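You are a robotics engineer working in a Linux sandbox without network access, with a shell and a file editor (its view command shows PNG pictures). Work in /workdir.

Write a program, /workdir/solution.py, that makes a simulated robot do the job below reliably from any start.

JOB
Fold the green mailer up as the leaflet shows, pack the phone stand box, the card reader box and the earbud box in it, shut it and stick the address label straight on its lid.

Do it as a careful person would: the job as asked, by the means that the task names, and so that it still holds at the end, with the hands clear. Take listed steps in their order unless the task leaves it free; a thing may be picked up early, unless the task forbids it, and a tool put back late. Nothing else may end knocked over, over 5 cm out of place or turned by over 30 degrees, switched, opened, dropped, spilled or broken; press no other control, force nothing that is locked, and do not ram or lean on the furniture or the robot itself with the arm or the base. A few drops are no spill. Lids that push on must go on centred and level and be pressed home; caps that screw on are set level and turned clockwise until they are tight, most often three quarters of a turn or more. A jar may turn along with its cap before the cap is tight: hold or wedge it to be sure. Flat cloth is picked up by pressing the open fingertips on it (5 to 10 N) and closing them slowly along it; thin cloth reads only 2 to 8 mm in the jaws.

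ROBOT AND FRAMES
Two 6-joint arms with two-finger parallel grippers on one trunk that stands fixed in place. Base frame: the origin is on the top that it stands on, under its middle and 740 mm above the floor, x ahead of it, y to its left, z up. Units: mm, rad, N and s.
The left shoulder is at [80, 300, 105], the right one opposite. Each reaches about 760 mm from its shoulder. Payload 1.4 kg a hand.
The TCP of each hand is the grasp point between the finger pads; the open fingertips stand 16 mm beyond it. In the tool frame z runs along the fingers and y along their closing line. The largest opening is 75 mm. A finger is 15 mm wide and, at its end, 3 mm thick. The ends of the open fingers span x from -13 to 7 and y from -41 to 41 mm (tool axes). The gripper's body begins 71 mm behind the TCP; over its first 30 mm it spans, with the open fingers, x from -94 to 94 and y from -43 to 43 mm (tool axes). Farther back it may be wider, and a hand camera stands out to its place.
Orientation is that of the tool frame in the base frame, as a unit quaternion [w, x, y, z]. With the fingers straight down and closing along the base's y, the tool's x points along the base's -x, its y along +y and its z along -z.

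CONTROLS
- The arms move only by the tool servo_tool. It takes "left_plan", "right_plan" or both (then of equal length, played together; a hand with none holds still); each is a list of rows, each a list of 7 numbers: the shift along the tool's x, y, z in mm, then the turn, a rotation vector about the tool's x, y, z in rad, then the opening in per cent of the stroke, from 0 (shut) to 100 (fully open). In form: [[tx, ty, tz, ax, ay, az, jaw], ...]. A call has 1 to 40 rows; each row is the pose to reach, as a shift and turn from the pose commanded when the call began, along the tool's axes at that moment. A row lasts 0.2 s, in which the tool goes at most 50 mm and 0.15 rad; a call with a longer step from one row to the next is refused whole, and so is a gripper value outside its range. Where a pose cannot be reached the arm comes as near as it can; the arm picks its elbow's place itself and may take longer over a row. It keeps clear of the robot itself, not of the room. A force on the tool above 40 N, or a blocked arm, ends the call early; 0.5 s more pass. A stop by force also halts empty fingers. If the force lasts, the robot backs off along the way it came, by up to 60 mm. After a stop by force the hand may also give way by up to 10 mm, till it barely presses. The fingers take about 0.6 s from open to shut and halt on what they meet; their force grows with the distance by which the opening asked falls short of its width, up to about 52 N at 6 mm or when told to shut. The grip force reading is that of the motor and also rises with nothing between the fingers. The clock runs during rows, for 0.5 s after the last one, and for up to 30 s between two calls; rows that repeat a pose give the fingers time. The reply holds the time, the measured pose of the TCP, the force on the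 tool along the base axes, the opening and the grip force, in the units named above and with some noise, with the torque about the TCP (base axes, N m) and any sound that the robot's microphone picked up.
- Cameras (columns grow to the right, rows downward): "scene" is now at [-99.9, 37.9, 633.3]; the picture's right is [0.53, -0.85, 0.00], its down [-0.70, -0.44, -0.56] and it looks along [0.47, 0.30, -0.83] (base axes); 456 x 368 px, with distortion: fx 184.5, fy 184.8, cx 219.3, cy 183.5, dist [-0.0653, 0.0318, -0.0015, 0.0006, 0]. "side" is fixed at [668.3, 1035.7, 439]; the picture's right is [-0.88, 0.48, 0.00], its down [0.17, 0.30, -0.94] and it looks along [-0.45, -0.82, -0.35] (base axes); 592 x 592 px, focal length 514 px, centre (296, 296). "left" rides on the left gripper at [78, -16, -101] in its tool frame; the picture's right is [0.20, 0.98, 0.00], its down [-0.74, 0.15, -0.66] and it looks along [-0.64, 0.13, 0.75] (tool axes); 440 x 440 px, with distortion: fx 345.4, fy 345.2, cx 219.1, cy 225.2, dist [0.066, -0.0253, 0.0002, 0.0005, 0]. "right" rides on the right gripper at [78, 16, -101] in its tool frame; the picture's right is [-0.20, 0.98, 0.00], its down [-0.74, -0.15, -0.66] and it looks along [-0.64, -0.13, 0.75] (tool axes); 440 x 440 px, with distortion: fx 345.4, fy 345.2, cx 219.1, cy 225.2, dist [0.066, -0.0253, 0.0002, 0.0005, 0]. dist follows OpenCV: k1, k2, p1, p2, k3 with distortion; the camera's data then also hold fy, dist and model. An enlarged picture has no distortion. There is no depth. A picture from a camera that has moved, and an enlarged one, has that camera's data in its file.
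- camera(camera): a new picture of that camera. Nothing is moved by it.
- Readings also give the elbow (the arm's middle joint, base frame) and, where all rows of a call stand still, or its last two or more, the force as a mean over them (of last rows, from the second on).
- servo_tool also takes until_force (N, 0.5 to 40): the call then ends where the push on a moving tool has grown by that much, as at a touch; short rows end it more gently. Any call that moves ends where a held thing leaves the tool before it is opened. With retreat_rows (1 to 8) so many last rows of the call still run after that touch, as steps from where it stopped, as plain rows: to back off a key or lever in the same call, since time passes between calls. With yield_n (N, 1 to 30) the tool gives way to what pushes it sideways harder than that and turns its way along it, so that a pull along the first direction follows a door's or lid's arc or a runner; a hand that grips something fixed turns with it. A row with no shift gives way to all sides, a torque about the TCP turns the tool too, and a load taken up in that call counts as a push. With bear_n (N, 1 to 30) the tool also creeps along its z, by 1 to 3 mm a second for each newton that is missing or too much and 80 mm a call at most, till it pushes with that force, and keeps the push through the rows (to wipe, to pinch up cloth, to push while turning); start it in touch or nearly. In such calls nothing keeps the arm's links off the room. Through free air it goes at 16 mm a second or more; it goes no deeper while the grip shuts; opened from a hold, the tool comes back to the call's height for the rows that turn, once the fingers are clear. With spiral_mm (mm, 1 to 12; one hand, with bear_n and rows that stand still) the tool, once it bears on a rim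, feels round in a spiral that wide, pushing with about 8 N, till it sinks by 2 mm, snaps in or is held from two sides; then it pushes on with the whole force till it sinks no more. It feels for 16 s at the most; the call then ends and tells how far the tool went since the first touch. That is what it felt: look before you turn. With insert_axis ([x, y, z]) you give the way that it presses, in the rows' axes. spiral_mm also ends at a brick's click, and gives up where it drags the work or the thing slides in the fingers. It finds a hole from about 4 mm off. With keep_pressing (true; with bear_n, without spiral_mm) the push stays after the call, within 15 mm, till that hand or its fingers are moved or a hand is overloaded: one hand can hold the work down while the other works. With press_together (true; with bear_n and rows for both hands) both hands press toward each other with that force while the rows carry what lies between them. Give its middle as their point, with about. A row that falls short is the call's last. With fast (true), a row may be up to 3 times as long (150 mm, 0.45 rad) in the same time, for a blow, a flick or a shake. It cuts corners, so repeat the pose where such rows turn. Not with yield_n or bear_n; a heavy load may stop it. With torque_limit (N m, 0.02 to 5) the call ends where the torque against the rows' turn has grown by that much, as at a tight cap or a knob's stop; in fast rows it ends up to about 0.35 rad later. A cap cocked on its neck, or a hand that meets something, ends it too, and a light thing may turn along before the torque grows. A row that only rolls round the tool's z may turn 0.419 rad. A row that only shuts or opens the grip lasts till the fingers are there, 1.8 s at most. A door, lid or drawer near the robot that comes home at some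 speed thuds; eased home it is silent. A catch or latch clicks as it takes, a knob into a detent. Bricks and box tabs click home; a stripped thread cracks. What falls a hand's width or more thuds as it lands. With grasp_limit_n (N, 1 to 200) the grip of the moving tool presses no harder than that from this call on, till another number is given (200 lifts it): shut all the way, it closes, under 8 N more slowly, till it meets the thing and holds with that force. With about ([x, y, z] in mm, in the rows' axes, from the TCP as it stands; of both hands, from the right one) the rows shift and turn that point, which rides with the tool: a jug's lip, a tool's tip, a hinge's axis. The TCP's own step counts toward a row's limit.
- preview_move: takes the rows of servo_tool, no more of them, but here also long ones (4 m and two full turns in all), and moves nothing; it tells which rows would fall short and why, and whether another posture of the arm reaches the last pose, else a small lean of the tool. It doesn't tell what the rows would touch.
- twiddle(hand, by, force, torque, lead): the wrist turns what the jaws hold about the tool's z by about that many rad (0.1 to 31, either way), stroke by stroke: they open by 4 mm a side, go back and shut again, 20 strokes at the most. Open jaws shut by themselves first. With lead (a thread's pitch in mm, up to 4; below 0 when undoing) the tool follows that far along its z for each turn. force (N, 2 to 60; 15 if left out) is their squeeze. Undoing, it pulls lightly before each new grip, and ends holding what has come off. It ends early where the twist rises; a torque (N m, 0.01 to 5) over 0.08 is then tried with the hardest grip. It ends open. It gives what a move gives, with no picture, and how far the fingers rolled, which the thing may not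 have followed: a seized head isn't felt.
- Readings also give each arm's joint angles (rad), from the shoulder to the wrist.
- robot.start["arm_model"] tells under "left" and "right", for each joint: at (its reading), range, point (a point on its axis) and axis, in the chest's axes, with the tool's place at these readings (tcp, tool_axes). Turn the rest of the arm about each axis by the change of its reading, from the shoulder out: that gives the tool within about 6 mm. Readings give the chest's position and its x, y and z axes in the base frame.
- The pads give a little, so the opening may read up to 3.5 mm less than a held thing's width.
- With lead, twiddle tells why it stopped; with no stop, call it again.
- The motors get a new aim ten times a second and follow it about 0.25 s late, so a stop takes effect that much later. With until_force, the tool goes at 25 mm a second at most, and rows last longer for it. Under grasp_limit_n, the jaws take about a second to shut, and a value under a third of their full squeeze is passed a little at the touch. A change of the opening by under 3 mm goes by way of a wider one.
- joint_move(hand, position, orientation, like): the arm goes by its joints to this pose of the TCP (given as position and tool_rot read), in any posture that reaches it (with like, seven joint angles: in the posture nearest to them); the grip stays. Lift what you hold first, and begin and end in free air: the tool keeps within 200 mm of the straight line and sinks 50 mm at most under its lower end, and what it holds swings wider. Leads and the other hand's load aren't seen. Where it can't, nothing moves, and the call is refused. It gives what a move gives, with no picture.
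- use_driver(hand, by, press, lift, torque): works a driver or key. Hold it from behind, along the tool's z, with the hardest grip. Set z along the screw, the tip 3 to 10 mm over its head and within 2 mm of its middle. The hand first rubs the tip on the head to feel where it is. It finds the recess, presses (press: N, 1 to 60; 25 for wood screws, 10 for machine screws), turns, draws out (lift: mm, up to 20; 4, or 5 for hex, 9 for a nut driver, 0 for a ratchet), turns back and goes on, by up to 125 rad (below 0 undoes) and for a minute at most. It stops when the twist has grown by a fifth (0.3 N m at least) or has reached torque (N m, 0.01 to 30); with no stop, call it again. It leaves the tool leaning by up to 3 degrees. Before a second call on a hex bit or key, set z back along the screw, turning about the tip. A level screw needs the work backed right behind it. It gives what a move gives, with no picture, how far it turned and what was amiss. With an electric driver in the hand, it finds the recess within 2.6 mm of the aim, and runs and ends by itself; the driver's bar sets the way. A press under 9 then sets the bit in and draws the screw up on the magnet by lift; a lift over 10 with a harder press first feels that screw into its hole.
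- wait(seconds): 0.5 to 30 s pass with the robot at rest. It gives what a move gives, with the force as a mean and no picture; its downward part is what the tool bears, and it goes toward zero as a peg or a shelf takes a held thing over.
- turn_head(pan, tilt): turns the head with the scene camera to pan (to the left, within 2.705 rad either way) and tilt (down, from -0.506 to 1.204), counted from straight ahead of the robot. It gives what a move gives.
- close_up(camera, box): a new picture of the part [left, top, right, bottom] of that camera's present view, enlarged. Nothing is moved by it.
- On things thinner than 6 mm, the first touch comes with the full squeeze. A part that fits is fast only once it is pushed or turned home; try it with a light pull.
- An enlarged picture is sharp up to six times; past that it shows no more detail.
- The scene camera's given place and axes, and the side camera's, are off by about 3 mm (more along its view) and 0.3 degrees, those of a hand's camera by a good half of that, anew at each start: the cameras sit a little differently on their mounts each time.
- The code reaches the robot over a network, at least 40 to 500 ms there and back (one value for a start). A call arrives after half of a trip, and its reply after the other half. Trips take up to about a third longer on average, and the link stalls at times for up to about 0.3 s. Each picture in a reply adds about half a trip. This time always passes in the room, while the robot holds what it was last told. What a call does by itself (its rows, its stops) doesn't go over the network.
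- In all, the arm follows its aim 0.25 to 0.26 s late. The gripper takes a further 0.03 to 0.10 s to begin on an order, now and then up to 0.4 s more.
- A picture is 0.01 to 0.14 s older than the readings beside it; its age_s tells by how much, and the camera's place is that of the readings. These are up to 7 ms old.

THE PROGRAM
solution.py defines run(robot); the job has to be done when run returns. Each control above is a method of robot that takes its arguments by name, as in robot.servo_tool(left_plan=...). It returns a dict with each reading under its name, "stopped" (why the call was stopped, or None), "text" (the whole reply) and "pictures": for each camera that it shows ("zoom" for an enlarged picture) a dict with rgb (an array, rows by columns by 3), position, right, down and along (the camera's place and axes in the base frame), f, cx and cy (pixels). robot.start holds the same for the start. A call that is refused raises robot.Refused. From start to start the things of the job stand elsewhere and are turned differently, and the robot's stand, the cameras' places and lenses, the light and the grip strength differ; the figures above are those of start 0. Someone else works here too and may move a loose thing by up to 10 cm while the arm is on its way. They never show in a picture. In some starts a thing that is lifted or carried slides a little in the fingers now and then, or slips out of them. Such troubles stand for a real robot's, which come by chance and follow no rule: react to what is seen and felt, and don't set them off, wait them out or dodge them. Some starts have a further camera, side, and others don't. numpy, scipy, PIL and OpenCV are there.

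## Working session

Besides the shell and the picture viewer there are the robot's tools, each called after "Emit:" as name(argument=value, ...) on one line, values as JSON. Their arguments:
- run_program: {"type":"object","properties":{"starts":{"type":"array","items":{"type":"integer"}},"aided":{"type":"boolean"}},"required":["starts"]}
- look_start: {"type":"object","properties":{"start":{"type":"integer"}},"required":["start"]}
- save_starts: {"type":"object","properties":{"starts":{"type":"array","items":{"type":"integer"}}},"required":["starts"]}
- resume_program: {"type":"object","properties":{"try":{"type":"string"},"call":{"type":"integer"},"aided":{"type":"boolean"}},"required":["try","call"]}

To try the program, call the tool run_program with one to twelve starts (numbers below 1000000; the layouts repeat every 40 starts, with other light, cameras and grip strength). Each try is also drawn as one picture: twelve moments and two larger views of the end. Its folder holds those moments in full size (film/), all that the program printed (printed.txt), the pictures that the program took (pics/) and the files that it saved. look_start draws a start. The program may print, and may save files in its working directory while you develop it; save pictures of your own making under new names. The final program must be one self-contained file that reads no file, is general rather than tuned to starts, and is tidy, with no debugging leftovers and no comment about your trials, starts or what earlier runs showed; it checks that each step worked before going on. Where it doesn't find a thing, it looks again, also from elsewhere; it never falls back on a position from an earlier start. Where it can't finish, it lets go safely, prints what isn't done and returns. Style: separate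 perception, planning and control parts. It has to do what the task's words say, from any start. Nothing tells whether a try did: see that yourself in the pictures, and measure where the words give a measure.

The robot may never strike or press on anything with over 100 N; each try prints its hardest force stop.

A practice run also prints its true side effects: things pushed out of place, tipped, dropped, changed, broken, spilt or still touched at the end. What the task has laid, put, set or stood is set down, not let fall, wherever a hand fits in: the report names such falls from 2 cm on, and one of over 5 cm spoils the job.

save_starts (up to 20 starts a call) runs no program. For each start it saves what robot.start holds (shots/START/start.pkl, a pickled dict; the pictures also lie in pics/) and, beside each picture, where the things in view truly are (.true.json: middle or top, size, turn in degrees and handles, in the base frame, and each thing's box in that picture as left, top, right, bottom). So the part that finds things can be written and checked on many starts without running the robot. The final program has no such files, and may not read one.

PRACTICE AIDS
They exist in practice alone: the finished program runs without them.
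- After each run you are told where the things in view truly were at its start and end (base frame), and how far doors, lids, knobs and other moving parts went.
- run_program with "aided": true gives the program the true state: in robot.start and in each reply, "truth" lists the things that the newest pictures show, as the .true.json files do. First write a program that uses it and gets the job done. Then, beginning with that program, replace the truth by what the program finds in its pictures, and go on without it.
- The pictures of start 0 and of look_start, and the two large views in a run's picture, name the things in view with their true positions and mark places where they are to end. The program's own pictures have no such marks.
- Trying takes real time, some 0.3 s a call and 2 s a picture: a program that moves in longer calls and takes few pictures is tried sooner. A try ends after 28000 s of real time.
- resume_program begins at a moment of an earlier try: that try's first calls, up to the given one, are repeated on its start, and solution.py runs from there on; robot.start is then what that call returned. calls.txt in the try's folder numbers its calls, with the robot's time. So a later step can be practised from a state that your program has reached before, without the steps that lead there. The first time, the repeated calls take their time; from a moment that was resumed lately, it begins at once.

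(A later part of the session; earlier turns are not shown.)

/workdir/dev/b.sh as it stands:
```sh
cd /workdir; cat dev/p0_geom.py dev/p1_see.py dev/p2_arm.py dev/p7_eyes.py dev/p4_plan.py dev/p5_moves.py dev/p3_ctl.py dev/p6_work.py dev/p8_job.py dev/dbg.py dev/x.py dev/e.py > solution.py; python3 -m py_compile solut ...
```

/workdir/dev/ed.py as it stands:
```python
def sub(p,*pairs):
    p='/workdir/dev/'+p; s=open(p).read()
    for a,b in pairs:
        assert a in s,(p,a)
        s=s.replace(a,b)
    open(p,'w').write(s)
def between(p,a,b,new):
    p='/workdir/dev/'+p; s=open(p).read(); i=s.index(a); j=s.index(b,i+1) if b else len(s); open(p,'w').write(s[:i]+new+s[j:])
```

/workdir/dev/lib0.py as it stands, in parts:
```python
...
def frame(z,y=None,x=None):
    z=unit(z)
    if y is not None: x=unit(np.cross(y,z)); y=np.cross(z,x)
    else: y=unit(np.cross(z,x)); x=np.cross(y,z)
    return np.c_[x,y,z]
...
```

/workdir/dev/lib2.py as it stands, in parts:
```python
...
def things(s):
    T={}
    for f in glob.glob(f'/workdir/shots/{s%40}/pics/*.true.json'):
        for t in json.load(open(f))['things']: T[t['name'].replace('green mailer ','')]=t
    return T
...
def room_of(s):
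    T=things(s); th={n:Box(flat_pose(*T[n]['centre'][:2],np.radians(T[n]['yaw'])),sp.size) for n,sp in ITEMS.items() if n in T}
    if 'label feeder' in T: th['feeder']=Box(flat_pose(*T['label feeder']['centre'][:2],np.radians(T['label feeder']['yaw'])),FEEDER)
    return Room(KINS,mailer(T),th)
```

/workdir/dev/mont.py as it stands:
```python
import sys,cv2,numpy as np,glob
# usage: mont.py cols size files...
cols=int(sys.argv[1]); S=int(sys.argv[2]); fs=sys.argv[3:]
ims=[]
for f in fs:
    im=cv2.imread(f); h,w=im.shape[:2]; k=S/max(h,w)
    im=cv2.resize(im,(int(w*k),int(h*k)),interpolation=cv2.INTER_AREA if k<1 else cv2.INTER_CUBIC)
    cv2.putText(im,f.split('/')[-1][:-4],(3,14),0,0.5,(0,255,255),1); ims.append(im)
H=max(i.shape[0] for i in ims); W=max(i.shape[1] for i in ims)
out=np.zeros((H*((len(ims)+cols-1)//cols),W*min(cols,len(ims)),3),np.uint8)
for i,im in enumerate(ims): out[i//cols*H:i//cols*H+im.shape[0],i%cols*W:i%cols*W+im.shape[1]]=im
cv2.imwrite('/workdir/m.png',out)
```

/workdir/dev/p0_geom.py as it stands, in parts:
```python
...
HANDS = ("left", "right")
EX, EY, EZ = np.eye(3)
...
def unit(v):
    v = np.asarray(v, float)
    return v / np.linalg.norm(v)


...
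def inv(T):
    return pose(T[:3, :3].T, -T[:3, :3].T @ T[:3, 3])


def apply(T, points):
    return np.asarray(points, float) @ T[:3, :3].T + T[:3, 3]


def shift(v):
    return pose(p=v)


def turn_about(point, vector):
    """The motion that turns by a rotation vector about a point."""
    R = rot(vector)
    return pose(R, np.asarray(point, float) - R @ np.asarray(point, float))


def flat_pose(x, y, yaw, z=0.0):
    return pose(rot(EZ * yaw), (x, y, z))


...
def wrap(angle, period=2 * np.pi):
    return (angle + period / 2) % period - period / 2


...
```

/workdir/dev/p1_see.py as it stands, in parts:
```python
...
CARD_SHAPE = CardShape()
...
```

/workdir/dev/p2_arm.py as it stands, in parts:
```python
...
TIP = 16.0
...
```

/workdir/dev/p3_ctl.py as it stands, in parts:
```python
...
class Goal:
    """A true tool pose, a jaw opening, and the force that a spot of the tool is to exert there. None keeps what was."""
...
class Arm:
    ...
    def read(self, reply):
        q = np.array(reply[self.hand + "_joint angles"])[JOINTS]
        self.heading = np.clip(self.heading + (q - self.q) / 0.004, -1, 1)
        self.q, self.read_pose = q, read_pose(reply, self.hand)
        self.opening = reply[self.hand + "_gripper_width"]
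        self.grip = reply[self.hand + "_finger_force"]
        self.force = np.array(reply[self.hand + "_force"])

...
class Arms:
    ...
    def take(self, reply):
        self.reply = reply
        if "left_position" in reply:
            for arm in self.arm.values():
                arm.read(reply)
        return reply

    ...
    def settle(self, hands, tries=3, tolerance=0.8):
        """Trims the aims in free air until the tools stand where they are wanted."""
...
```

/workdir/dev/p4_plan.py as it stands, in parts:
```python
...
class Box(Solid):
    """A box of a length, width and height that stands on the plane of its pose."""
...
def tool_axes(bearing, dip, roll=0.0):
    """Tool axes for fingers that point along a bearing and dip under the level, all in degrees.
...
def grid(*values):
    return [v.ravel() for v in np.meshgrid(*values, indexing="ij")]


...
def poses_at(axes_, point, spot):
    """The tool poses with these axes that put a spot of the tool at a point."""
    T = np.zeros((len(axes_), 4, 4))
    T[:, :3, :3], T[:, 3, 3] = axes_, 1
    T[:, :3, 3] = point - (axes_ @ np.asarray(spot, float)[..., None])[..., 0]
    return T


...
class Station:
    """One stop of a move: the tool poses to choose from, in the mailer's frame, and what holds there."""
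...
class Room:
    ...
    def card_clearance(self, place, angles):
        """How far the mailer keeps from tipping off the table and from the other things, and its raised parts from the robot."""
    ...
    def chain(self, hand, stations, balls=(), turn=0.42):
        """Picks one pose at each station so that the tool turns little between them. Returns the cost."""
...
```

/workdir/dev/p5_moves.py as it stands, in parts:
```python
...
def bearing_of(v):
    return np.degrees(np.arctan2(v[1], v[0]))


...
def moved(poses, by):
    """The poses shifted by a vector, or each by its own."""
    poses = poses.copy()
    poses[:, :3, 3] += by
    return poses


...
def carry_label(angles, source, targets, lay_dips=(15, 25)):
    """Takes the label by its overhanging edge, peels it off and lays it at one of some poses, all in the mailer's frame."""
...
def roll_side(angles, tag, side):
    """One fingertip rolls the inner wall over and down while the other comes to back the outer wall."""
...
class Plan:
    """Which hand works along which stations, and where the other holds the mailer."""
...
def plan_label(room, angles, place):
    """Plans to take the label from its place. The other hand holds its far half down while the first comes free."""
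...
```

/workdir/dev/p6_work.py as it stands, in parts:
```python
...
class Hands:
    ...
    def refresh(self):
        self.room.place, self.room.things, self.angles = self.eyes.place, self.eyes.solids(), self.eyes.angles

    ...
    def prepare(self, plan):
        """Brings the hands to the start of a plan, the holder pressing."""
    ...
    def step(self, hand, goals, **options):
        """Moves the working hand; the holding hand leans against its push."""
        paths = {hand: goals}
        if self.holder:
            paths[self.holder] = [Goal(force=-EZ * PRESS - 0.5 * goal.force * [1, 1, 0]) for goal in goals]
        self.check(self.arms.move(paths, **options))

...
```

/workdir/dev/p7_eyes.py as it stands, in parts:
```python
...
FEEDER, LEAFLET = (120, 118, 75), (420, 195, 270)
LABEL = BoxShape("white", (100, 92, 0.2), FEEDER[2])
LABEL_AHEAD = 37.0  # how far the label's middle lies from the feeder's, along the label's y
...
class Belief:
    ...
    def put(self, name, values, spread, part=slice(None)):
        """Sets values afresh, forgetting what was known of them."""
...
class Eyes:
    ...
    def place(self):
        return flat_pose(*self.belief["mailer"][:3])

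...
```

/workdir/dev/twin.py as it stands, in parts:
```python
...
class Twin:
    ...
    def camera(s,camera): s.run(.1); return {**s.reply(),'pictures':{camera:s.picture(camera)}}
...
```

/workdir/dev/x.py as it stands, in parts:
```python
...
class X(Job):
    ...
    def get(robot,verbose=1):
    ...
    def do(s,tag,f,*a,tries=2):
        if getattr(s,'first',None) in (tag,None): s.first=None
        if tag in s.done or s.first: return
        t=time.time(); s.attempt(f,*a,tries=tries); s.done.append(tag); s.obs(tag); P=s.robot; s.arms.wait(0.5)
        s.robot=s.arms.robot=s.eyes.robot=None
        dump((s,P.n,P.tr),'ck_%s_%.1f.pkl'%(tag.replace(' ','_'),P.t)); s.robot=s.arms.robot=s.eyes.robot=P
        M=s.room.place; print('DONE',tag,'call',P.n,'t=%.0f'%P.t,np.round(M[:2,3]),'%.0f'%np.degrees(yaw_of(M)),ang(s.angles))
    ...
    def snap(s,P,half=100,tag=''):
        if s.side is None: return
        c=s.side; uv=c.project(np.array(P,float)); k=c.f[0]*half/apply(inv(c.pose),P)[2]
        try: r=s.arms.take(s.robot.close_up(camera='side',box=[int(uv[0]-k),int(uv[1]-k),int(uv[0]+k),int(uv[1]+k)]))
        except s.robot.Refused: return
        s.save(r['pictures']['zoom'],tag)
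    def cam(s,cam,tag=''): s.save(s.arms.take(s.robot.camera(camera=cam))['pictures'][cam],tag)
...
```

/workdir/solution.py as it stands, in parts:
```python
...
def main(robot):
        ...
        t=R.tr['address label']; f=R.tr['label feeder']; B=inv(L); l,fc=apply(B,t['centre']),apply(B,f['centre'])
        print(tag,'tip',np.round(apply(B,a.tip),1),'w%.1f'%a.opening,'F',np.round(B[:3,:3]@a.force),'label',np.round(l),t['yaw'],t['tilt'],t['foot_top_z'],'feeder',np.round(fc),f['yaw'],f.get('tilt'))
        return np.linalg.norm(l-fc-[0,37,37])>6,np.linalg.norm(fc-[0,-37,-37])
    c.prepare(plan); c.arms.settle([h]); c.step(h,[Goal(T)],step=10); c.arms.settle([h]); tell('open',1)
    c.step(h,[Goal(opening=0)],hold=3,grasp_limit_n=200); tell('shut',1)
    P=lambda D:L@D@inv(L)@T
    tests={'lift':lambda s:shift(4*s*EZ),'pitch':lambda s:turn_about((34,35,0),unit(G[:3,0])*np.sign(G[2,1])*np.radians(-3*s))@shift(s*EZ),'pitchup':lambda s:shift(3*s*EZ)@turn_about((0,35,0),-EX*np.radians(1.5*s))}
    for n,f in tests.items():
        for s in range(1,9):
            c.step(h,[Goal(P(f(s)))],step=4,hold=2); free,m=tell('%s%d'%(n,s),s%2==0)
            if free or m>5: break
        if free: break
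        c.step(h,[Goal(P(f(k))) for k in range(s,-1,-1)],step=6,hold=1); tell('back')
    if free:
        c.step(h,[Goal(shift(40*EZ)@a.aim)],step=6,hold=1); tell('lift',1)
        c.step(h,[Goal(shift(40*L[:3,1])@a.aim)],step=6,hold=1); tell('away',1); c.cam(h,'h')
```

```bash
cd /workdir; python3 - <<'E'
import sys; sys.path.insert(0,'dev')
from ed import *
between('p5_moves.py','def carry_label(','def roll_side(','''def carry_label(angles, source, targets, lay_dips=(6, 15, 25)):
    """Takes the label level by its overhanging edge, lifts it off and lays it at one of some poses, all in the mailer's frame.

    Its far corner droops and sticks first, so the hand comes down in an arc round that."""
    bearing, flip, x, lay, target = grid(np.arange(-70, 71, 10), (90, -90), (-36, -24, -12, 0, 12, 24, 36), lay_dips, np.arange(len(targets)))
    hold, targets = np.c_[x, np.full(len(x), LABEL.size[1] / 2 - 11), np.zeros(len(x))], np.array(targets)[target]
    taken = source @ poses_at(tool_axes(bearing - 90, 0, flip), hold, (1, 0, TIP))
    laid = targets @ poses_at(tool_axes(bearing - 90, lay, flip), hold + np.outer(np.maximum(9 - lay / 2.5, 4), EZ), (1, 0, TIP))
    far = np.einsum("nij,nj->ni", targets[:, :3, :3], np.c_[-np.clip(4 * x, -50, 50), np.full(len(x), -LABEL.size[1] / 2), 0 * x] - hold)
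    back, length = -unit(laid[:, :3, 2] * [1, 1, 0]), np.linalg.norm(far, axis=1, keepdims=True)
    bias = (bearing / 60) ** 2 + (x / 40) ** 2 + np.abs(lay - 15) / 15 + target * 0.2
    stations = [Station(moved(taken, 15 * source[:3, 1] - 22 * taken[:, :3, 2]), 26.0, angles, bias=bias, tag="above")]
    stations += [Station(poses, opening, angles, grip=("label", "lid"), keep=True, tag=tag) for poses, opening, tag in (
        (taken, 26.0, "take"), (moved(taken, 22 * EZ), 0.0, "peel"), (moved(taken, 85 * EZ), 0.0, "peel"),
        *((moved(laid, h * EZ + (1 - np.sqrt(1 - (min(h, 60) / length) ** 2)) * far), 0.0, "lay") for h in (95, 60, 45, 30, 15, 0)),
        (moved(laid, 4 * EZ), 8.0, "open"), (moved(laid, 4 * EZ + 28 * back), 8.0, "off"), (moved(laid, 30 * EZ + 45 * back), 8.0, "off"))]
    stations[4].swing = np.inf
    return stations


''')
E
grep -n "^def unit" -A3 dev/p0_geom.py; cat > dev/t48.py <<'E'
from lib2 import *
from multiprocessing import Pool
SHUT={n:90 for n in CARD_SHAPE.creases}
PL=eval(sys.argv[1])
def f(s):
    T=things(s); room=room_of(s); l,fd=np.array(T['address label']['centre'][:2]),np.array(T['label feeder']['centre'][:2])
    d=l-fd; place=flat_pose(*l,np.arctan2(d[1],d[0])-np.pi/2)
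    room.things={'feeder':Box(place@shift(-LABEL_AHEAD*EY),FEEDER),'label':Box(place@shift(73*EZ),(100,92,4))}
    o='%2d (%d,%d) out%4.0f '%(s,*l,np.degrees(np.arctan2(d[1],d[0])))
    room.place=flat_pose(900,0,0)
    st=carry_label(SHUT,inv(room.place)@place@shift(75*EZ),[np.eye(4)],(15,))[:4]
    o+='take '+' '.join('%s%.1f'%(h[0],room.chain(h,st)) for h in HANDS)+' | '
    for p in PL:
        room.place=flat_pose(p[0],p[1],np.radians(p[2]))
        if room.card_clearance(room.place,SHUT)<5: o+=' clash      '; continue
        pl=plan_label(room,SHUT,place)
        if pl:
            G=inv(place)@room.place@pl.stations[1].pose
            o+=' %s%.1f x%d b%d'%(pl.hand[0],pl.cost,round(apply(G,(1,0,TIP))[0]),round(wrap(bearing_of(G[:3,2])+90,360)))
        else: o+=' -          '
    return o
for o in Pool(8).imap(f,range(40)): print(o,flush=True)
E
nproc; cd dev; export MALLOC_TRIM_THRESHOLD_=1000000000 MALLOC_MMAP_THRESHOLD_=1000000000; time python3 t48.py "[(310,0,0),(335,0,30),(335,0,-30),(310,0,90),(380,0,0)]"
```

```text
15:def unit(v):
16-    v = np.asarray(v, float)
17-    return v / np.linalg.norm(v)
18-
2multiprocessing.pool.RemoteTraceback: 
"""
Traceback (most recent call last):
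  File "/workdir/dev/t48.py", line 6, in f
    T=things(s); room=room_of(s); l,fd=np.array(T['address label']['centre'][:2]),np.array(T['label feeder']['centre'][:2])
                                                                                           ~^^^^^^^^^^^^^^^^
KeyError: 'label feeder'
"""

The above exception was the direct cause of the following exception:

Traceback (most recent call last):
  File "/workdir/dev/t48.py", line 22, in <module>
    for o in Pool(8).imap(f,range(40)): print(o,flush=True)
             ~~~~~~~~~~~~^^^^^^^^^^^^^
KeyError: 'label feeder'

real	0m3.670s
user	0m1.603s
sys	0m1.642s
```

```bash
cd /workdir; python3 - <<'E'
import sys; sys.path.insert(0,'dev')
from ed import *
sub('p0_geom.py',("return v / np.linalg.norm(v)\n","return v / np.linalg.norm(v, axis=-1, keepdims=True)\n"))
sub('t48.py',("l,fd=np.array(T['address label']['centre'][:2]),np.array(T['label feeder']['centre'][:2])\n    d=l-fd;","\n    if 'address label' not in T: return '%d none'%s\n    l=np.array(T['address label']['centre'][:2]); a=np.radians(T['address label']['yaw']-90); d=np.array([np.cos(a),np.sin(a)])\n    if 'label feeder' in T: assert d@(l-T['label feeder']['centre'][:2])>30\n    pass;"),("Pool(8)","Pool(2)"))
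E
cd dev; export MALLOC_TRIM_THRESHOLD_=1000000000 MALLOC_MMAP_THRESHOLD_=1000000000; time python3 t48.py "[(310,0,0),(335,0,30),(335,0,-30),(310,0,90),(380,0,0)]"
```

```text
 0 (181,617) out -14 take linf rinf |  -           -           -           -           -          
 1 (56,488) out -22 take linf r0.4 |  -           -           -           -           -          
 2 (13,563) out -26 take linf rinf |  -           -           -           -           -          
 3 (187,533) out  -1 take linf rinf |  -           -           -           -           -          
 4 (275,111) out   0 take linf r1.0 |  clash       clash       clash       clash       clash      
 5 (180,-21) out 144 take linf rinf |  clash       clash       clash       clash       -          
 6 (233,142) out   2 take linf r0.7 |  clash       clash       -           -           -          
 7 (109,530) out   3 take linf rinf |  -           -           -           -           -          
 8 (156,555) out -18 take linf rinf |  -           -           -           -           -          
 9 (48,491) out  -7 take linf r0.7 |  -           -           -           -           -          
10 (128,480) out -22 take linf r0.5 |  -           -           -           -           -          
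11 (151,89) out 105 take linf rinf |  -           -           -           clash       -          
12 (212,585) out -24 take linf rinf |  -           -           -           -           -          
13 (141,28) out 168 take linf rinf |  clash       clash       -           clash       -          
14 (183,612) out   4 take linf rinf |  -           -           -           -           -          
15 (308,531) out -34 take linf rinf |  -           -           -           -           -          
16 (145,-31) out  96 take linf rinf |  -           -           -           clash       -          
17 (109,602) out  24 take linf rinf |  -           -           -           -           -          
18 (263,490) out -39 take linf r0.7 |  -           r1.1 x36 b-40 -           r0.8 x36 b-50 -          
19 (259,563) out -37 take linf rinf |  -           -           -           -           -          
20 (105,597) out -38 take linf rinf |  -           -           -           -           -          
21 (137,562) out -27 take linf rinf |  -           -           -           -           -          
22 (156,536) out -33 take linf rinf |  -           -           -           -           -          
23 (266,519) out  16 take linf rinf |  -           -           -           -           -          
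24 (193,537) out   2 take linf rinf |  -           -           -           -           -          
25 (118,618) out  30 take linf rinf |  -           -           -           -           -          
26 (204,-135) out-180 take linf rinf |  clash       clash       clash       -           -          
27 (140,504) out  -1 take linf rinf |  -           -           -           -           -          
28 (205,549) out   0 take linf rinf |  -           -           -           -           -          
29 (308,577) out   8 take linf rinf |  -           -           -           -           -          
30 (61,491) out   3 take linf r1.3 |  -           -           -           -           -          
31 (60,512) out   8 take linf rinf |  -           -           -           -           -          
32 (90,629) out  35 take linf rinf |  -           -           -           -           -          
33 (147,31) out 130 take linf rinf |  clash       -           clash       clash       -          
34 (284,-154) out-162 take l0.4 rinf |  clash       clash       clash       clash       clash      
35 (158,526) out   4 take linf rinf |  -           -           -           -           -          
36 (192,110) out  16 take linf rinf |  clash       clash       -           clash       -          
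37 (141,-1) out 162 take linf rinf |  clash       clash       -           clash       -          
38 (174,32) out -34 take linf rinf |  -           clash       -           clash       -          
39 (235,-136) out 151 take linf rinf |  clash       -           clash       -           -          
real	0m14.672s
user	0m18.897s
sys	0m8.853s
```

```bash
cd /workdir; cat > dev/t49.py <<'E'
from lib2 import *
from multiprocessing import Pool
SHUT={n:90 for n in CARD_SHAPE.creases}
def f(s):
    T=things(s); room=room_of(s)
    l=np.array(T['address label']['centre'][:2]); a=np.radians(T['address label']['yaw']-90)
    o='%2d (%d,%d) out%4.0f '%(s,*l,np.degrees(wrap(a)))
    for turn in (0,-25,25):
        place=flat_pose(*l,a-np.pi/2); place=turn_about(apply(place,(0,-37,0)),EZ*np.radians(turn))@place
        room.things={'feeder':Box(place@shift(-LABEL_AHEAD*EY),FEEDER),'label':Box(place@shift(73*EZ),(100,92,4))}
        room.place=flat_pose(900,0,0); src=inv(room.place)@place@shift(75*EZ)
        for h in HANDS:
            for dip in (0,6,12,18,24,30,40,99):
                if dip==99: o+=' %s --     '%h[0]; break
                b,flip,x=grid(np.arange(-110,111,10),(90,-90),(-42,-36,-24,0,24,36,42))
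                tk=src@poses_at(tool_axes(b-90,dip,flip),np.c_[x,0*x+37,0*x],(1,0,TIP))
                st=[Station(moved(tk,12*src[:3,1]-18*tk[:,:3,2]),22.,SHUT,bias=(b/60)**2),Station(tk,22.,SHUT,grip=('label',),keep=True),Station(moved(tk,60*EZ),0.,SHUT,grip=('label',),keep=True)]
                if np.isfinite(room.chain(h,st)):
                    G=inv(src)@st[1].pose; o+=' %s d%2d b%4d'%(h[0],dip,round(wrap(bearing_of(G[:3,2])+90,360))); break
        o+=' |'
    return o
for o in Pool(2).imap(f,range(40)): print(o,flush=True)
E
cd dev; export MALLOC_TRIM_THRESHOLD_=1000000000 MALLOC_MMAP_THRESHOLD_=1000000000; time python3 t49.py
```

```text
 0 (181,617) out -14  l d 6 b -60 r --      | l d 6 b -40 r --      | l d 6 b -90 r --      |
 1 (56,488) out -22  l d40 b -10 r d 0 b -30 | l --      r d 0 b   0 | l d12 b -50 r d 0 b -70 |
 2 (13,563) out -26  l d12 b -10 r --      | l d18 b  20 r --      | l d12 b -30 r --      |
 3 (187,533) out  -1  l d12 b -60 r --      | l d 6 b -70 r d 0 b -50 | l d12 b -90 r --      |
 4 (275,111) out   0  l d12 b  90 r d 0 b -70 | l d18 b 110 r d 0 b -50 | l d 6 b  90 r d 0 b-100 |
 5 (180,-21) out 144  l d 6 b -60 r d24 b 100 | l d 6 b -40 r d12 b  60 | l d18 b -80 r d24 b  70 |
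 6 (233,142) out   2  l d12 b  90 r d 0 b -70 | l d12 b 110 r d 0 b -50 | l d12 b  60 r d 0 b -90 |
 7 (109,530) out   3  l d12 b -50 r --      | l d18 b -30 r d 0 b -50 | l d12 b -70 r --      |
 8 (156,555) out -18  l d 6 b -70 r --      | l d12 b -20 r --      | l d 6 b -90 r --      |
 9 (48,491) out  -7  l d18 b -30 r d 0 b -50 | l d40 b   0 r d 0 b -10 | l d12 b -60 r --      |
10 (128,480) out -22  l d18 b -40 r d 0 b -40 | l d40 b -10 r d 0 b   0 | l d12 b -60 r d 0 b -70 |
11 (151,89) out 105  l d40 b   0 r d40 b  80 | l d18 b -10 r d30 b 110 | l d30 b -50 r d30 b  60 |
12 (212,585) out -24  l d 6 b -60 r --      | l d 6 b -40 r --      | l d 6 b -90 r --      |
13 (141,28) out 168  l d18 b -50 r d24 b  90 | l d18 b -60 r d40 b  50 | l d24 b -80 r d24 b  50 |
14 (183,612) out   4  l d 6 b -90 r --      | l d 6 b -60 r --      | l d 6 b-110 r --      |
15 (308,531) out -34  l d 6 b -70 r --      | l d 6 b -50 r --      | l d 6 b-100 r --      |
16 (145,-31) out  96  l d 6 b -20 r d40 b  80 | l d 6 b  10 r d40 b 110 | l d 6 b -50 r d40 b  60 |
17 (109,602) out  24  l d 6 b -90 r --      | l d 6 b -70 r --      | l d12 b -90 r --      |
18 (263,490) out -39  l d 6 b -70 r d 0 b -40 | l d 6 b -50 r d 0 b -10 | l d 6 b -90 r --      |
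19 (259,563) out -37  l d 6 b -60 r --      | l d 6 b -40 r --      | l d 6 b -90 r --      |
20 (105,597) out -38  l d 6 b -40 r --      | l d12 b  20 r --      | l d 6 b -60 r --      |
21 (137,562) out -27  l d12 b -30 r --      | l d12 b -10 r --      | l d 6 b -70 r --      |
22 (156,536) out -33  l d 6 b -60 r --      | l d12 b -10 r d 0 b -20 | l d12 b -50 r --      |
23 (266,519) out  16  l d18 b-100 r --      | l d 6 b-100 r --      | l d18 b-110 r --      |
24 (193,537) out   2  l d 6 b-100 r --      | l d 6 b -70 r d 0 b -60 | l d12 b -90 r --      |
25 (118,618) out  30  l d 6 b-100 r --      | l d 6 b -70 r --      | l d12 b-110 r --      |
26 (204,-135) out-180  l d 6 b -50 r d30 b  50 | l d 6 b -10 r d12 b  60 | l d 6 b -80 r d40 b  60 |
27 (140,504) out  -1  l d12 b -60 r d 0 b -70 | l d12 b -40 r d 0 b -30 | l d12 b -70 r --      |
28 (205,549) out   0  l d 6 b -90 r --      | l d 6 b -70 r --      | l d12 b -90 r --      |
29 (308,577) out   8  l d 6 b-110 r --      | l d 6 b -90 r --      | l d12 b-100 r --      |
30 (61,491) out   3  l d18 b -40 r d 0 b -60 | l d40 b -10 r d 0 b -30 | l d12 b -70 r --      |
31 (60,512) out   8  l d12 b -50 r d 0 b -80 | l d24 b -20 r d 0 b -40 | l d12 b -70 r --      |
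32 (90,629) out  35  l d 6 b-100 r --      | l d 6 b -70 r --      | l d12 b-110 r --      |
33 (147,31) out 130  l d18 b -50 r d40 b  60 | l d12 b -40 r d40 b  80 | l d24 b -40 r d30 b  90 |
34 (284,-154) out-162  l d 0 b -40 r d24 b -40 | l d 0 b -20 r d12 b  30 | l d 0 b -60 r d12 b  30 |
35 (158,526) out   4  l d12 b -60 r --      | l d12 b -40 r d 0 b -50 | l d12 b -90 r --      |
36 (192,110) out  16  l d12 b  60 r d 0 b -80 | l d12 b  70 r d 0 b -60 | l d12 b  40 r d 0 b-110 |
37 (141,-1) out 162  l d18 b -40 r d18 b  80 | l d18 b -50 r d40 b  50 | l d24 b -80 r d24 b  60 |
38 (174,32) out -34  l d12 b  90 r d 6 b -40 | l d18 b 110 r d 6 b -20 | l d12 b  80 r d 0 b -60 |
39 (235,-136) out 151  l d 6 b   0 r d18 b  60 | l d 0 b -50 r d 6 b  70 | l d 6 b -40 r d30 b  50 |
real	0m6.344s
user	0m10.972s
sys	0m0.213s
```

```bash
cd /workdir; cat > dev/e.py <<'E'
def main(robot):
    c=X.get(robot,1)
    c.do('survey',c.survey)
    room=c.room; R=c.robot; h='left'; a=c.arms[h]
    def where():
        t=R.tr.get('address label'); c.eyes.belief.put('label',[*t['centre'][:2],np.radians(t['yaw']-180)],[1,1,.01]); c.refresh()
        return flat_pose(*c.eyes.belief['label'])@shift(75*EZ)
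    def tell(tag,pic=False):
        if pic: c.snap(apply(L,(0,20,0)),80,tag)
        else: c.arms.take(R.camera(camera='side'))
        t=R.tr['address label']; f=R.tr['label feeder']; B=inv(L); l,fc=apply(B,t['centre']),apply(B,f['centre'])
        print(tag,'tip',np.round(apply(B,a.tip),1),'w%.1f'%a.opening,'F',np.round(B[:3,:3]@a.force),'label',np.round(l),t['yaw'],t['tilt'],t['foot_top_z'],'feeder',np.round(fc),f['yaw'],f.get('tilt'))
        return t['foot_top_z'][1]>88 and fc[2]<-36,np.linalg.norm(fc-[0,-37,-37])
    for k,(dip,b,x,y) in enumerate(((24,-70,-42,37),(18,-70,-42,37),(12,-70,-42,37),(12,-70,-34,35),(6,-70,-42,37))):
        L=where(); src=inv(room.place)@L
        tk=src@poses_at(tool_axes(b-90,dip,np.array([90,-90])),np.array([x,y,0]),(1,0,TIP))
        st=[Station(moved(tk,12*src[:3,1]-18*tk[:,:3,2]),22.,{}),Station(tk,22.,{},grip=('label',),keep=True),Station(moved(tk,60*EZ),0.,{},grip=('label',),keep=True)]
        if not np.isfinite(room.chain(h,st)): print('no',dip); continue
        print('--- dip',dip,b,x,y); T=room.place@st[1].pose
        c.prepare(Plan(0,h,st)); c.arms.settle([h]); c.step(h,[Goal(T)],step=10); c.arms.settle([h]); tell('open')
        c.step(h,[Goal(opening=0)],hold=3,grasp_limit_n=200); tell('shut%d'%dip,1); c.cam(h,'h')
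        for s in range(1,7):
            c.step(h,[Goal(shift(5*s*EZ)@T)],step=4,hold=2); free,m=tell('lift%d'%s)
            if free or m>4: break
        if free: break
        c.step(h,[Goal(T)],step=4,hold=2); c.step(h,[Goal(opening=22)],hold=2); tell('open'); c.step(h,[Goal(room.place@st[0].pose)],step=6); tell('off',1)
    if free:
        c.step(h,[Goal(shift(60*EZ)@a.aim)],step=6,hold=1); tell('lift',1); c.cam(h,'h')
E
sh dev/b.sh
```

```text
(no output)
```

Emit:
resume_program(try="048_start18", call=38, aided=true)

```text
start 18: the program ran to its end; ended at 175 s after 107 calls; force stops 0; side effects: none; picture: runs/053_start18/film.png
truly, at the start (base frame, mm): green mailer middle [271.0, 169.0, 2.0], turned 103.0 degrees; phone stand box middle [226.0, -181.0, 9.0], turned -142.0 degrees; green mailer inside top [267.0, 168.0, 3.0], turned 103.0 degrees; card reader box middle [108.0, -107.0, 9.0], turned -79.0 degrees; earbud box middle [344.0, -295.0, 10.0], turned -116.0 degrees; address label middle [263.0, 490.0, 75.0], turned 51.0 degrees; green mailer right front ear middle [332.0, 314.0, 2.0], turned to -0.0 degrees (shut 90.0, open 0.0); green mailer front wall middle [362.0, 190.0, 2.0], turned to 0.0 degrees (shut 90.0, open 0.0); green mailer right outer wall middle [240.0, 301.0, 2.0], turned to 0.0 degrees (shut 90.0, open 0.0); green mailer right wall top middle [232.0, 336.0, 2.0], turned to 0.0 degrees (shut 90.0, open 0.0); green mailer right inner wall middle [224.0, 371.0, 2.0], turned to 0.0 degrees (shut 90.0, open 0.0); green mailer left front ear middle [391.0, 66.0, 2.0], turned to -0.0 degrees (shut 90.0, open 0.0); green mailer right back ear middle [152.0, 272.0, 2.0], turned to 0.0 degrees (shut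 90.0, open 0.0); label feeder middle [235.0, 514.0, 38.0], turned 51.0 degrees; green mailer back wall middle [179.0, 147.0, 2.0], turned to -0.0 degrees (shut 90.0, open 0.0); green mailer left inner wall middle [319.0, -33.0, 2.0], turned to 0.0 degrees (shut 90.0, open 0.0)
truly, at the end (base frame, mm): green mailer middle [271.0, 169.0, 2.0], turned 103.0 degrees; phone stand box middle [226.0, -181.0, 9.0], turned -142.0 degrees; green mailer inside top [267.0, 168.0, 3.0], turned 103.0 degrees; card reader box middle [108.0, -107.0, 9.0], turned -79.0 degrees; earbud box middle [344.0, -295.0, 10.0], turned -116.0 degrees; address label middle [265.0, 491.0, 75.0], turned 50.0 degrees; label feeder middle [237.0, 515.0, 38.0], turned 50.0 degrees; green mailer left inner wall middle [319.0, -33.0, 2.0], turned to 0.0 degrees (shut 90.0, open 0.0); green mailer left wall top middle [310.0, 2.0, 2.0], turned to 0.0 degrees (shut 90.0, open 0.0); green mailer left outer wall middle [302.0, 37.0, 2.0], turned to 0.0 degrees (shut 90.0, open 0.0); green mailer left back ear middle [210.0, 24.0, 2.0], turned to 0.0 degrees (shut 90.0, open 0.0); green mailer right inner wall middle [224.0, 371.0, 2.0], turned to 0.0 degrees (shut 90.0, open 0.0); green mailer right front ear middle [332.0, 314.0, 2.0], turned to -0.0 degrees (shut 90.0, open 0.0); green mailer right wall top middle [232.0, 336.0, 2.0], turned to 0.0 degrees (shut 90.0, open 0.0); green mailer right outer wall middle [240.0, 301.0, 2.0], turned to 0.0 degrees (shut 90.0, open 0.0); green mailer left lid wing middle [115.0, 13.0, 2.0], turned to 0.0 degrees (shut 90.0, open 0.0)
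truly, parts that move: green mailer right front ear turns from 90 (shut) to 0 (open) degrees: -0 at the start, -0 to -0 on the way, -0 at the end; green mailer front wall turns from 90 (shut) to 0 (open) degrees: 0 at the start, 0 to 0 on the way, 0 at the end; green mailer right outer wall turns from 90 (shut) to 0 (open) degrees: 0 at the start, 0 to 0 on the way, 0 at the end; green mailer right wall top turns from 90 (shut) to 0 (open) degrees: 0 at the start, 0 to 0 on the way, 0 at the end; green mailer right inner wall turns from 90 (shut) to 0 (open) degrees: 0 at the start, 0 to 0 on the way, 0 at the end; green mailer left front ear turns from 90 (shut) to 0 (open) degrees: -0 at the start, -0 to -0 on the way, -0 at the end; green mailer right back ear turns from 90 (shut) to 0 (open) degrees: 0 at the start, 0 to 0 on the way, 0 at the end; green mailer back wall turns from 90 (shut) to 0 (open) degrees: -0 at the start, -0 to -0 on the way, -0 at the end
```

```bash
cd /workdir/runs/053_start18; cut -c1-200 log.txt; python3 ../../dev/mont.py 4 400 s*.png
```

```text
t0 69.5
resumed /workdir/runs/048_start18/ck_survey_69.7.pkl
--- dip 24 -70 -42 37
open tip [-42.8  39.7   0.3] w22.4 F [-3.  4. -2.] label [0. 0. 0.] 51.0 0 [74.0, 76.0] feeder [ -1. -37. -37.] 51.0 0
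shut24 tip [-47.2  39.4   8. ] w1.2 F [-5. -1. -3.] label [-10.  -3.  11.] 46.0 11 [76.0, 97.0] feeder [ -5. -40. -27.] 46.0 11
lift1 tip [-46.6  39.2   9.9] w1.0 F [ -6.  -3. -10.] label [-9. -2. 12.] 46.0 11 [75.0, 98.0] feeder [ -5. -40. -26.] 46.0 11
open tip [-44.7  38.5   4.5] w21.8 F [-0. -0.  2.] label [-1.  0.  2.] 51.0 0 [74.0, 80.0] feeder [ -2. -37. -37.] 51.0 0
off tip [-27.8  56.7   9.8] w21.8 F [-2. -2. -4.] label [-1.  0.  0.] 51.0 0 [74.0, 76.0] feeder [ -2. -37. -37.] 51.0 0
--- dip 18 -70 -42 37
open tip [-42.5  38.8  -0.6] w21.8 F [-1. -0.  0.] label [0. 0. 0.] 51.0 0 [74.0, 76.0] feeder [ -1. -37. -37.] 51.0 0
shut18 tip [-44.3  37.7   6.5] w1.3 F [-2. -5. -2.] label [-5. -2.  8.] 49.0 6 [76.0, 90.0] feeder [ -3. -39. -32.] 49.0 6
lift1 tip [-43.6  38.2   8.1] w1.2 F [ -5.  -4. -11.] label [-5. -2.  8.] 48.0 6 [76.0, 91.0] feeder [ -2. -39. -31.] 48.0 6
open tip [-43.5  37.8   2.9] w21.7 F [-1.  1. -1.] label [-1.  0.  0.] 51.0 0 [74.0, 76.0] feeder [ -1. -37. -37.] 51.0 0
off tip [-26.7  56.2   8.2] w21.7 F [-1. -2. -2.] label [-1.  0.  0.] 51.0 0 [74.0, 76.0] feeder [ -1. -37. -37.] 51.0 0
--- dip 12 -70 -42 37
open tip [-42.9  38.1  -0.3] w21.7 F [-1.  0. -4.] label [0. 0. 0.] 51.0 0 [74.0, 76.0] feeder [  0. -37. -37.] 51.0 0
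shut12 tip [-45.2  40.1   5. ] w0.9 F [-4. -0. -5.] label [-3.  0.  5.] 51.0 2 [75.0, 84.0] feeder [ -2. -37. -35.] 51.0 2
lift1 tip [-44.6  39.5   6.8] w1.1 F [ -4.  -2. -10.] label [-2. -0.  5.] 51.0 2 [75.0, 85.0] feeder [ -2. -37. -35.] 51.0 2
lift2 tip [-44.4  40.    7.6] w1.1 F [ -4.  -4. -13.] label [-3. -1.  6.] 50.0 3 [75.0, 87.0] feeder [ -1. -38. -34.] 50.0 3
lift3 tip [-44.   40.4   9.3] w0.7 F [ -4.  -4. -15.] label [-3. -1.  7.] 49.0 5 [76.0, 89.0] feeder [ -1. -38. -33.] 49.0 5
open tip [-43.5  39.4   2.8] w22.5 F [ 1. -0.  2.] label [0. 0. 0.] 50.0 0 [74.0, 76.0] feeder [ -0. -38. -37.] 50.0 0
off tip [-27.   57.1   4.7] w22.5 F [-2. -1. -4.] label [0. 0. 0.] 50.0 0 [74.0, 76.0] feeder [ -0. -38. -37.] 50.0 0
--- dip 12 -70 -34 35
open tip [-35.2  36.6  -0.1] w22.5 F [0. 2. 0.] label [ 0. -0.  0.] 50.0 0 [74.0, 76.0] feeder [  0. -38. -37.] 50.0 0
shut12 tip [-35.1  36.7   3.2] w2.1 F [ 2. -2. -4.] label [ 0. -0.  3.] 51.0 0 [75.0, 82.0] feeder [  0. -38. -37.] 51.0 0
lift1 tip [-34.9  37.6   4.5] w2.2 F [ -2.  -1. -11.] label [ 0. -0.  4.] 50.0 0 [75.0, 82.0] feeder [  0. -38. -37.] 50.0 0
lift2 tip [-34.   37.7   5.4] w2.0 F [ -2.  -2. -13.] label [ 1. -1.  4.] 50.0 1 [75.0, 83.0] feeder [  0. -38. -37.] 50.0 1
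lift3 tip [-33.8  37.1   7.6] w1.2 F [ -1.  -4. -12.] label [-1. -2.  6.] 48.0 4 [76.0, 87.0] feeder [  0. -39. -33.] 48.0 4
open tip [-35.8  37.1   1.8] w22.4 F [-1.  1.  0.] label [-0. -1.  0.] 50.0 0 [74.0, 76.0] feeder [  0. -38. -37.] 50.0 0
off tip [-17.9  53.6   4.1] w22.4 F [-2. -1. -4.] label [-0. -1.  0.] 50.0 0 [74.0, 76.0] feeder [  0. -38. -37.] 50.0 0
--- dip 6 -70 -42 37
open tip [-42.6  37.2  -0. ] w22.4 F [3. 0. 4.] label [0. 0. 0.] 50.0 0 [74.0, 76.0] feeder [  0. -36. -37.] 50.0 0
shut6 tip [-43.5  37.8   2.9] w0.4 F [4. 2. 2.] label [0. 0. 2.] 50.0 0 [74.0, 79.0] feeder [  0. -36. -37.] 50.0 0
lift1 tip [-43.1  37.8   4.1] w0.5 F [ -0.   2. -12.] label [0. 0. 2.] 50.0 0 [74.0, 80.0] feeder [  0. -36. -37.] 50.0 0
lift2 tip [-43.   38.2   5.4] w0.4 F [ -1.   1. -15.] label [0. 0. 2.] 50.0 0 [74.0, 80.0] feeder [ -0. -37. -37.] 50.0 0
lift3 tip [-43.   38.8   6. ] w0.3 F [ -0.  -1. -17.] label [0. 0. 4.] 49.0 1 [75.0, 82.0] feeder [  0. -38. -36.] 49.0 1
lift4 tip [-42.7  38.    9.2] w0.8 F [ -3.  -3. -19.] label [-0. -1.  6.] 49.0 2 [76.0, 85.0] feeder [  0. -38. -35.] 49.0 2
lift5 tip [-42.5  37.7  12.7] w0.5 F [ -1.  -3. -20.] label [ 1. -2.  8.] 49.0 3 [78.0, 88.0] feeder [  1. -37. -33.] 49.0 3
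open tip [-43.2  38.1   1.7] w22.3 F [0. 0. 1.] label [1. 2. 0.] 50.0 0 [74.0, 76.0] feeder [  1. -35. -37.] 50.0 0
off tip [-26.8  55.7   3.8] w22.3 F [-1. -2. -4.] label [1. 2. 0.] 50.0 0 [74.0, 76.0] feeder [  1. -35. -37.] 50.0 0
```

View /workdir/m.png

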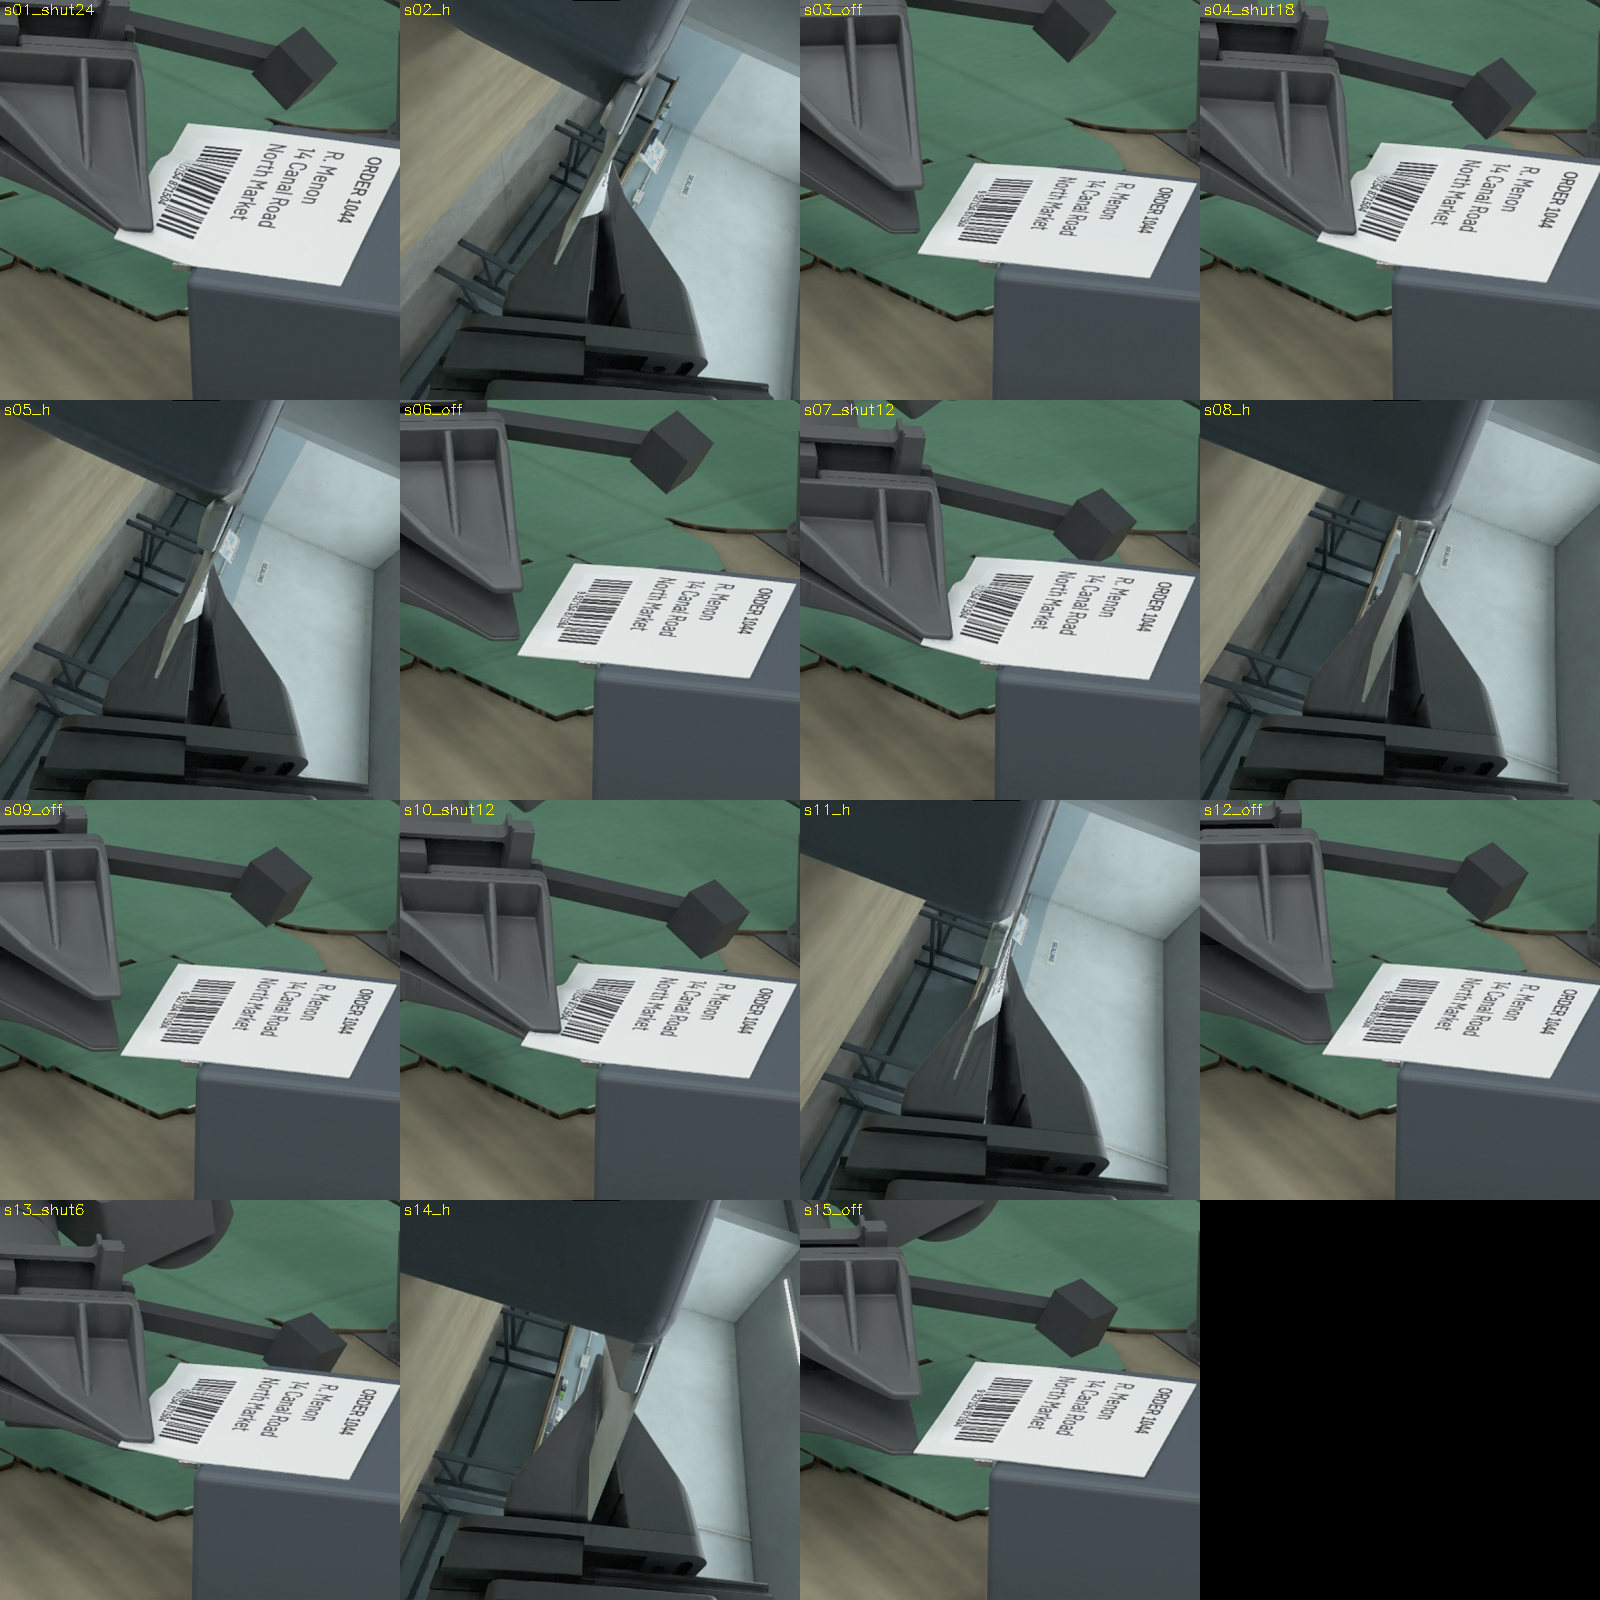

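```bash
cd /workdir; python3 - <<'E'
s=open('dev/e.py').read()
a=s.index("        c.step(h,[Goal(opening=0)],hold=3,grasp_limit_n=200); tell('shut%d'")
s=s[:a]+"""        for s in range(1,9):
            c.step(h,[Goal(shift((6+3*s)*EZ)@T)],step=4,hold=1); free,m=tell('raise%d'%s,s%3==0)
            if free or m>4: break
        z=6+3*s
        c.step(h,[Goal(shift((z-10)*EZ)@T,0)],step=2,hold=3,grasp_limit_n=200); tell('shut',1); c.cam(h,'h')
        for s in range(1,4):
            c.step(h,[Goal(shift((z-10+10*s)*EZ)@T)],step=4,hold=2); free,m=tell('lift%d'%s)
            if m>4: break
        if m<4: break
        c.step(h,[Goal(T)],step=4,hold=2); c.step(h,[Goal(opening=22)],hold=2); tell('open'); c.step(h,[Goal(room.place@st[0].pose)],step=6); tell('off',1)
    if free:
        c.step(h,[Goal(shift(60*EZ)@a.aim)],step=6,hold=1); tell('lift',1); c.cam(h,'h')
"""
s=s.replace("((24,-70,-42,37),(18,-70,-42,37),(12,-70,-42,37),(12,-70,-34,35),(6,-70,-42,37))","((24,-70,-36,35),(12,-70,-36,35))")
open('dev/e.py','w').write(s)
E
sh dev/b.sh
```

```text
(no output)
```

Emit:
resume_program(try="048_start18", call=38, aided=true)

```text
start 18: the program ran to its end; ended at 94 s after 19 calls; force stops 0; side effects: order label is still touched; picture: runs/054_start18/film.png
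truly, at the start (base frame, mm): green mailer middle [271.0, 169.0, 2.0], turned 103.0 degrees; phone stand box middle [226.0, -181.0, 9.0], turned -142.0 degrees; green mailer inside top [267.0, 168.0, 3.0], turned 103.0 degrees; card reader box middle [108.0, -107.0, 9.0], turned -79.0 degrees; earbud box middle [344.0, -295.0, 10.0], turned -116.0 degrees; address label middle [263.0, 490.0, 75.0], turned 51.0 degrees; green mailer right front ear middle [332.0, 314.0, 2.0], turned to -0.0 degrees (shut 90.0, open 0.0); green mailer front wall middle [362.0, 190.0, 2.0], turned to 0.0 degrees (shut 90.0, open 0.0); green mailer right outer wall middle [240.0, 301.0, 2.0], turned to 0.0 degrees (shut 90.0, open 0.0); green mailer right wall top middle [232.0, 336.0, 2.0], turned to 0.0 degrees (shut 90.0, open 0.0); green mailer right inner wall middle [224.0, 371.0, 2.0], turned to 0.0 degrees (shut 90.0, open 0.0); green mailer left front ear middle [391.0, 66.0, 2.0], turned to -0.0 degrees (shut 90.0, open 0.0); green mailer right back ear middle [152.0, 272.0, 2.0], turned to 0.0 degrees (shut 90.0, open 0.0); label feeder middle [235.0, 514.0, 38.0], turned 51.0 degrees; green mailer back wall middle [179.0, 147.0, 2.0], turned to -0.0 degrees (shut 90.0, open 0.0); green mailer left inner wall middle [319.0, -33.0, 2.0], turned to 0.0 degrees (shut 90.0, open 0.0)
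truly, at the end (base frame, mm): green mailer middle [271.0, 169.0, 2.0], turned 103.0 degrees; phone stand box middle [226.0, -181.0, 9.0], turned -142.0 degrees; green mailer inside top [267.0, 168.0, 3.0], turned 103.0 degrees; card reader box middle [108.0, -107.0, 9.0], turned -79.0 degrees; earbud box middle [344.0, -295.0, 10.0], turned -116.0 degrees; address label middle [258.0, 490.0, 88.0], turned 51.0 degrees; label feeder middle [235.0, 514.0, 38.0], turned 51.0 degrees; green mailer left inner wall middle [319.0, -33.0, 2.0], turned to 0.0 degrees (shut 90.0, open 0.0); green mailer left wall top middle [310.0, 2.0, 2.0], turned to 0.0 degrees (shut 90.0, open 0.0); green mailer left outer wall middle [302.0, 37.0, 2.0], turned to 0.0 degrees (shut 90.0, open 0.0); green mailer left back ear middle [210.0, 24.0, 2.0], turned to 0.0 degrees (shut 90.0, open 0.0); green mailer right inner wall middle [224.0, 371.0, 2.0], turned to 0.0 degrees (shut 90.0, open 0.0); green mailer right wall top middle [232.0, 336.0, 2.0], turned to 0.0 degrees (shut 90.0, open 0.0); green mailer right front ear middle [332.0, 314.0, 2.0], turned to -0.0 degrees (shut 90.0, open 0.0); green mailer left lid wing middle [115.0, 13.0, 2.0], turned to 0.0 degrees (shut 90.0, open 0.0); green mailer left front ear middle [391.0, 66.0, 2.0], turned to -0.0 degrees (shut 90.0, open 0.0)
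truly, parts that move: green mailer right front ear turns from 90 (shut) to 0 (open) degrees: -0 at the start, -0 to -0 on the way, -0 at the end; green mailer front wall turns from 90 (shut) to 0 (open) degrees: 0 at the start, 0 to 0 on the way, 0 at the end; green mailer right outer wall turns from 90 (shut) to 0 (open) degrees: 0 at the start, 0 to 0 on the way, 0 at the end; green mailer right wall top turns from 90 (shut) to 0 (open) degrees: 0 at the start, 0 to 0 on the way, 0 at the end; green mailer right inner wall turns from 90 (shut) to 0 (open) degrees: 0 at the start, 0 to 0 on the way, 0 at the end; green mailer left front ear turns from 90 (shut) to 0 (open) degrees: -0 at the start, -0 to -0 on the way, -0 at the end; green mailer right back ear turns from 90 (shut) to 0 (open) degrees: 0 at the start, 0 to 0 on the way, 0 at the end; green mailer back wall turns from 90 (shut) to 0 (open) degrees: -0 at the start, -0 to -0 on the way, -0 at the end
Trouble('stopped in row 5 (left hand): the held thing left the tool; the commanded pose is now the m
```

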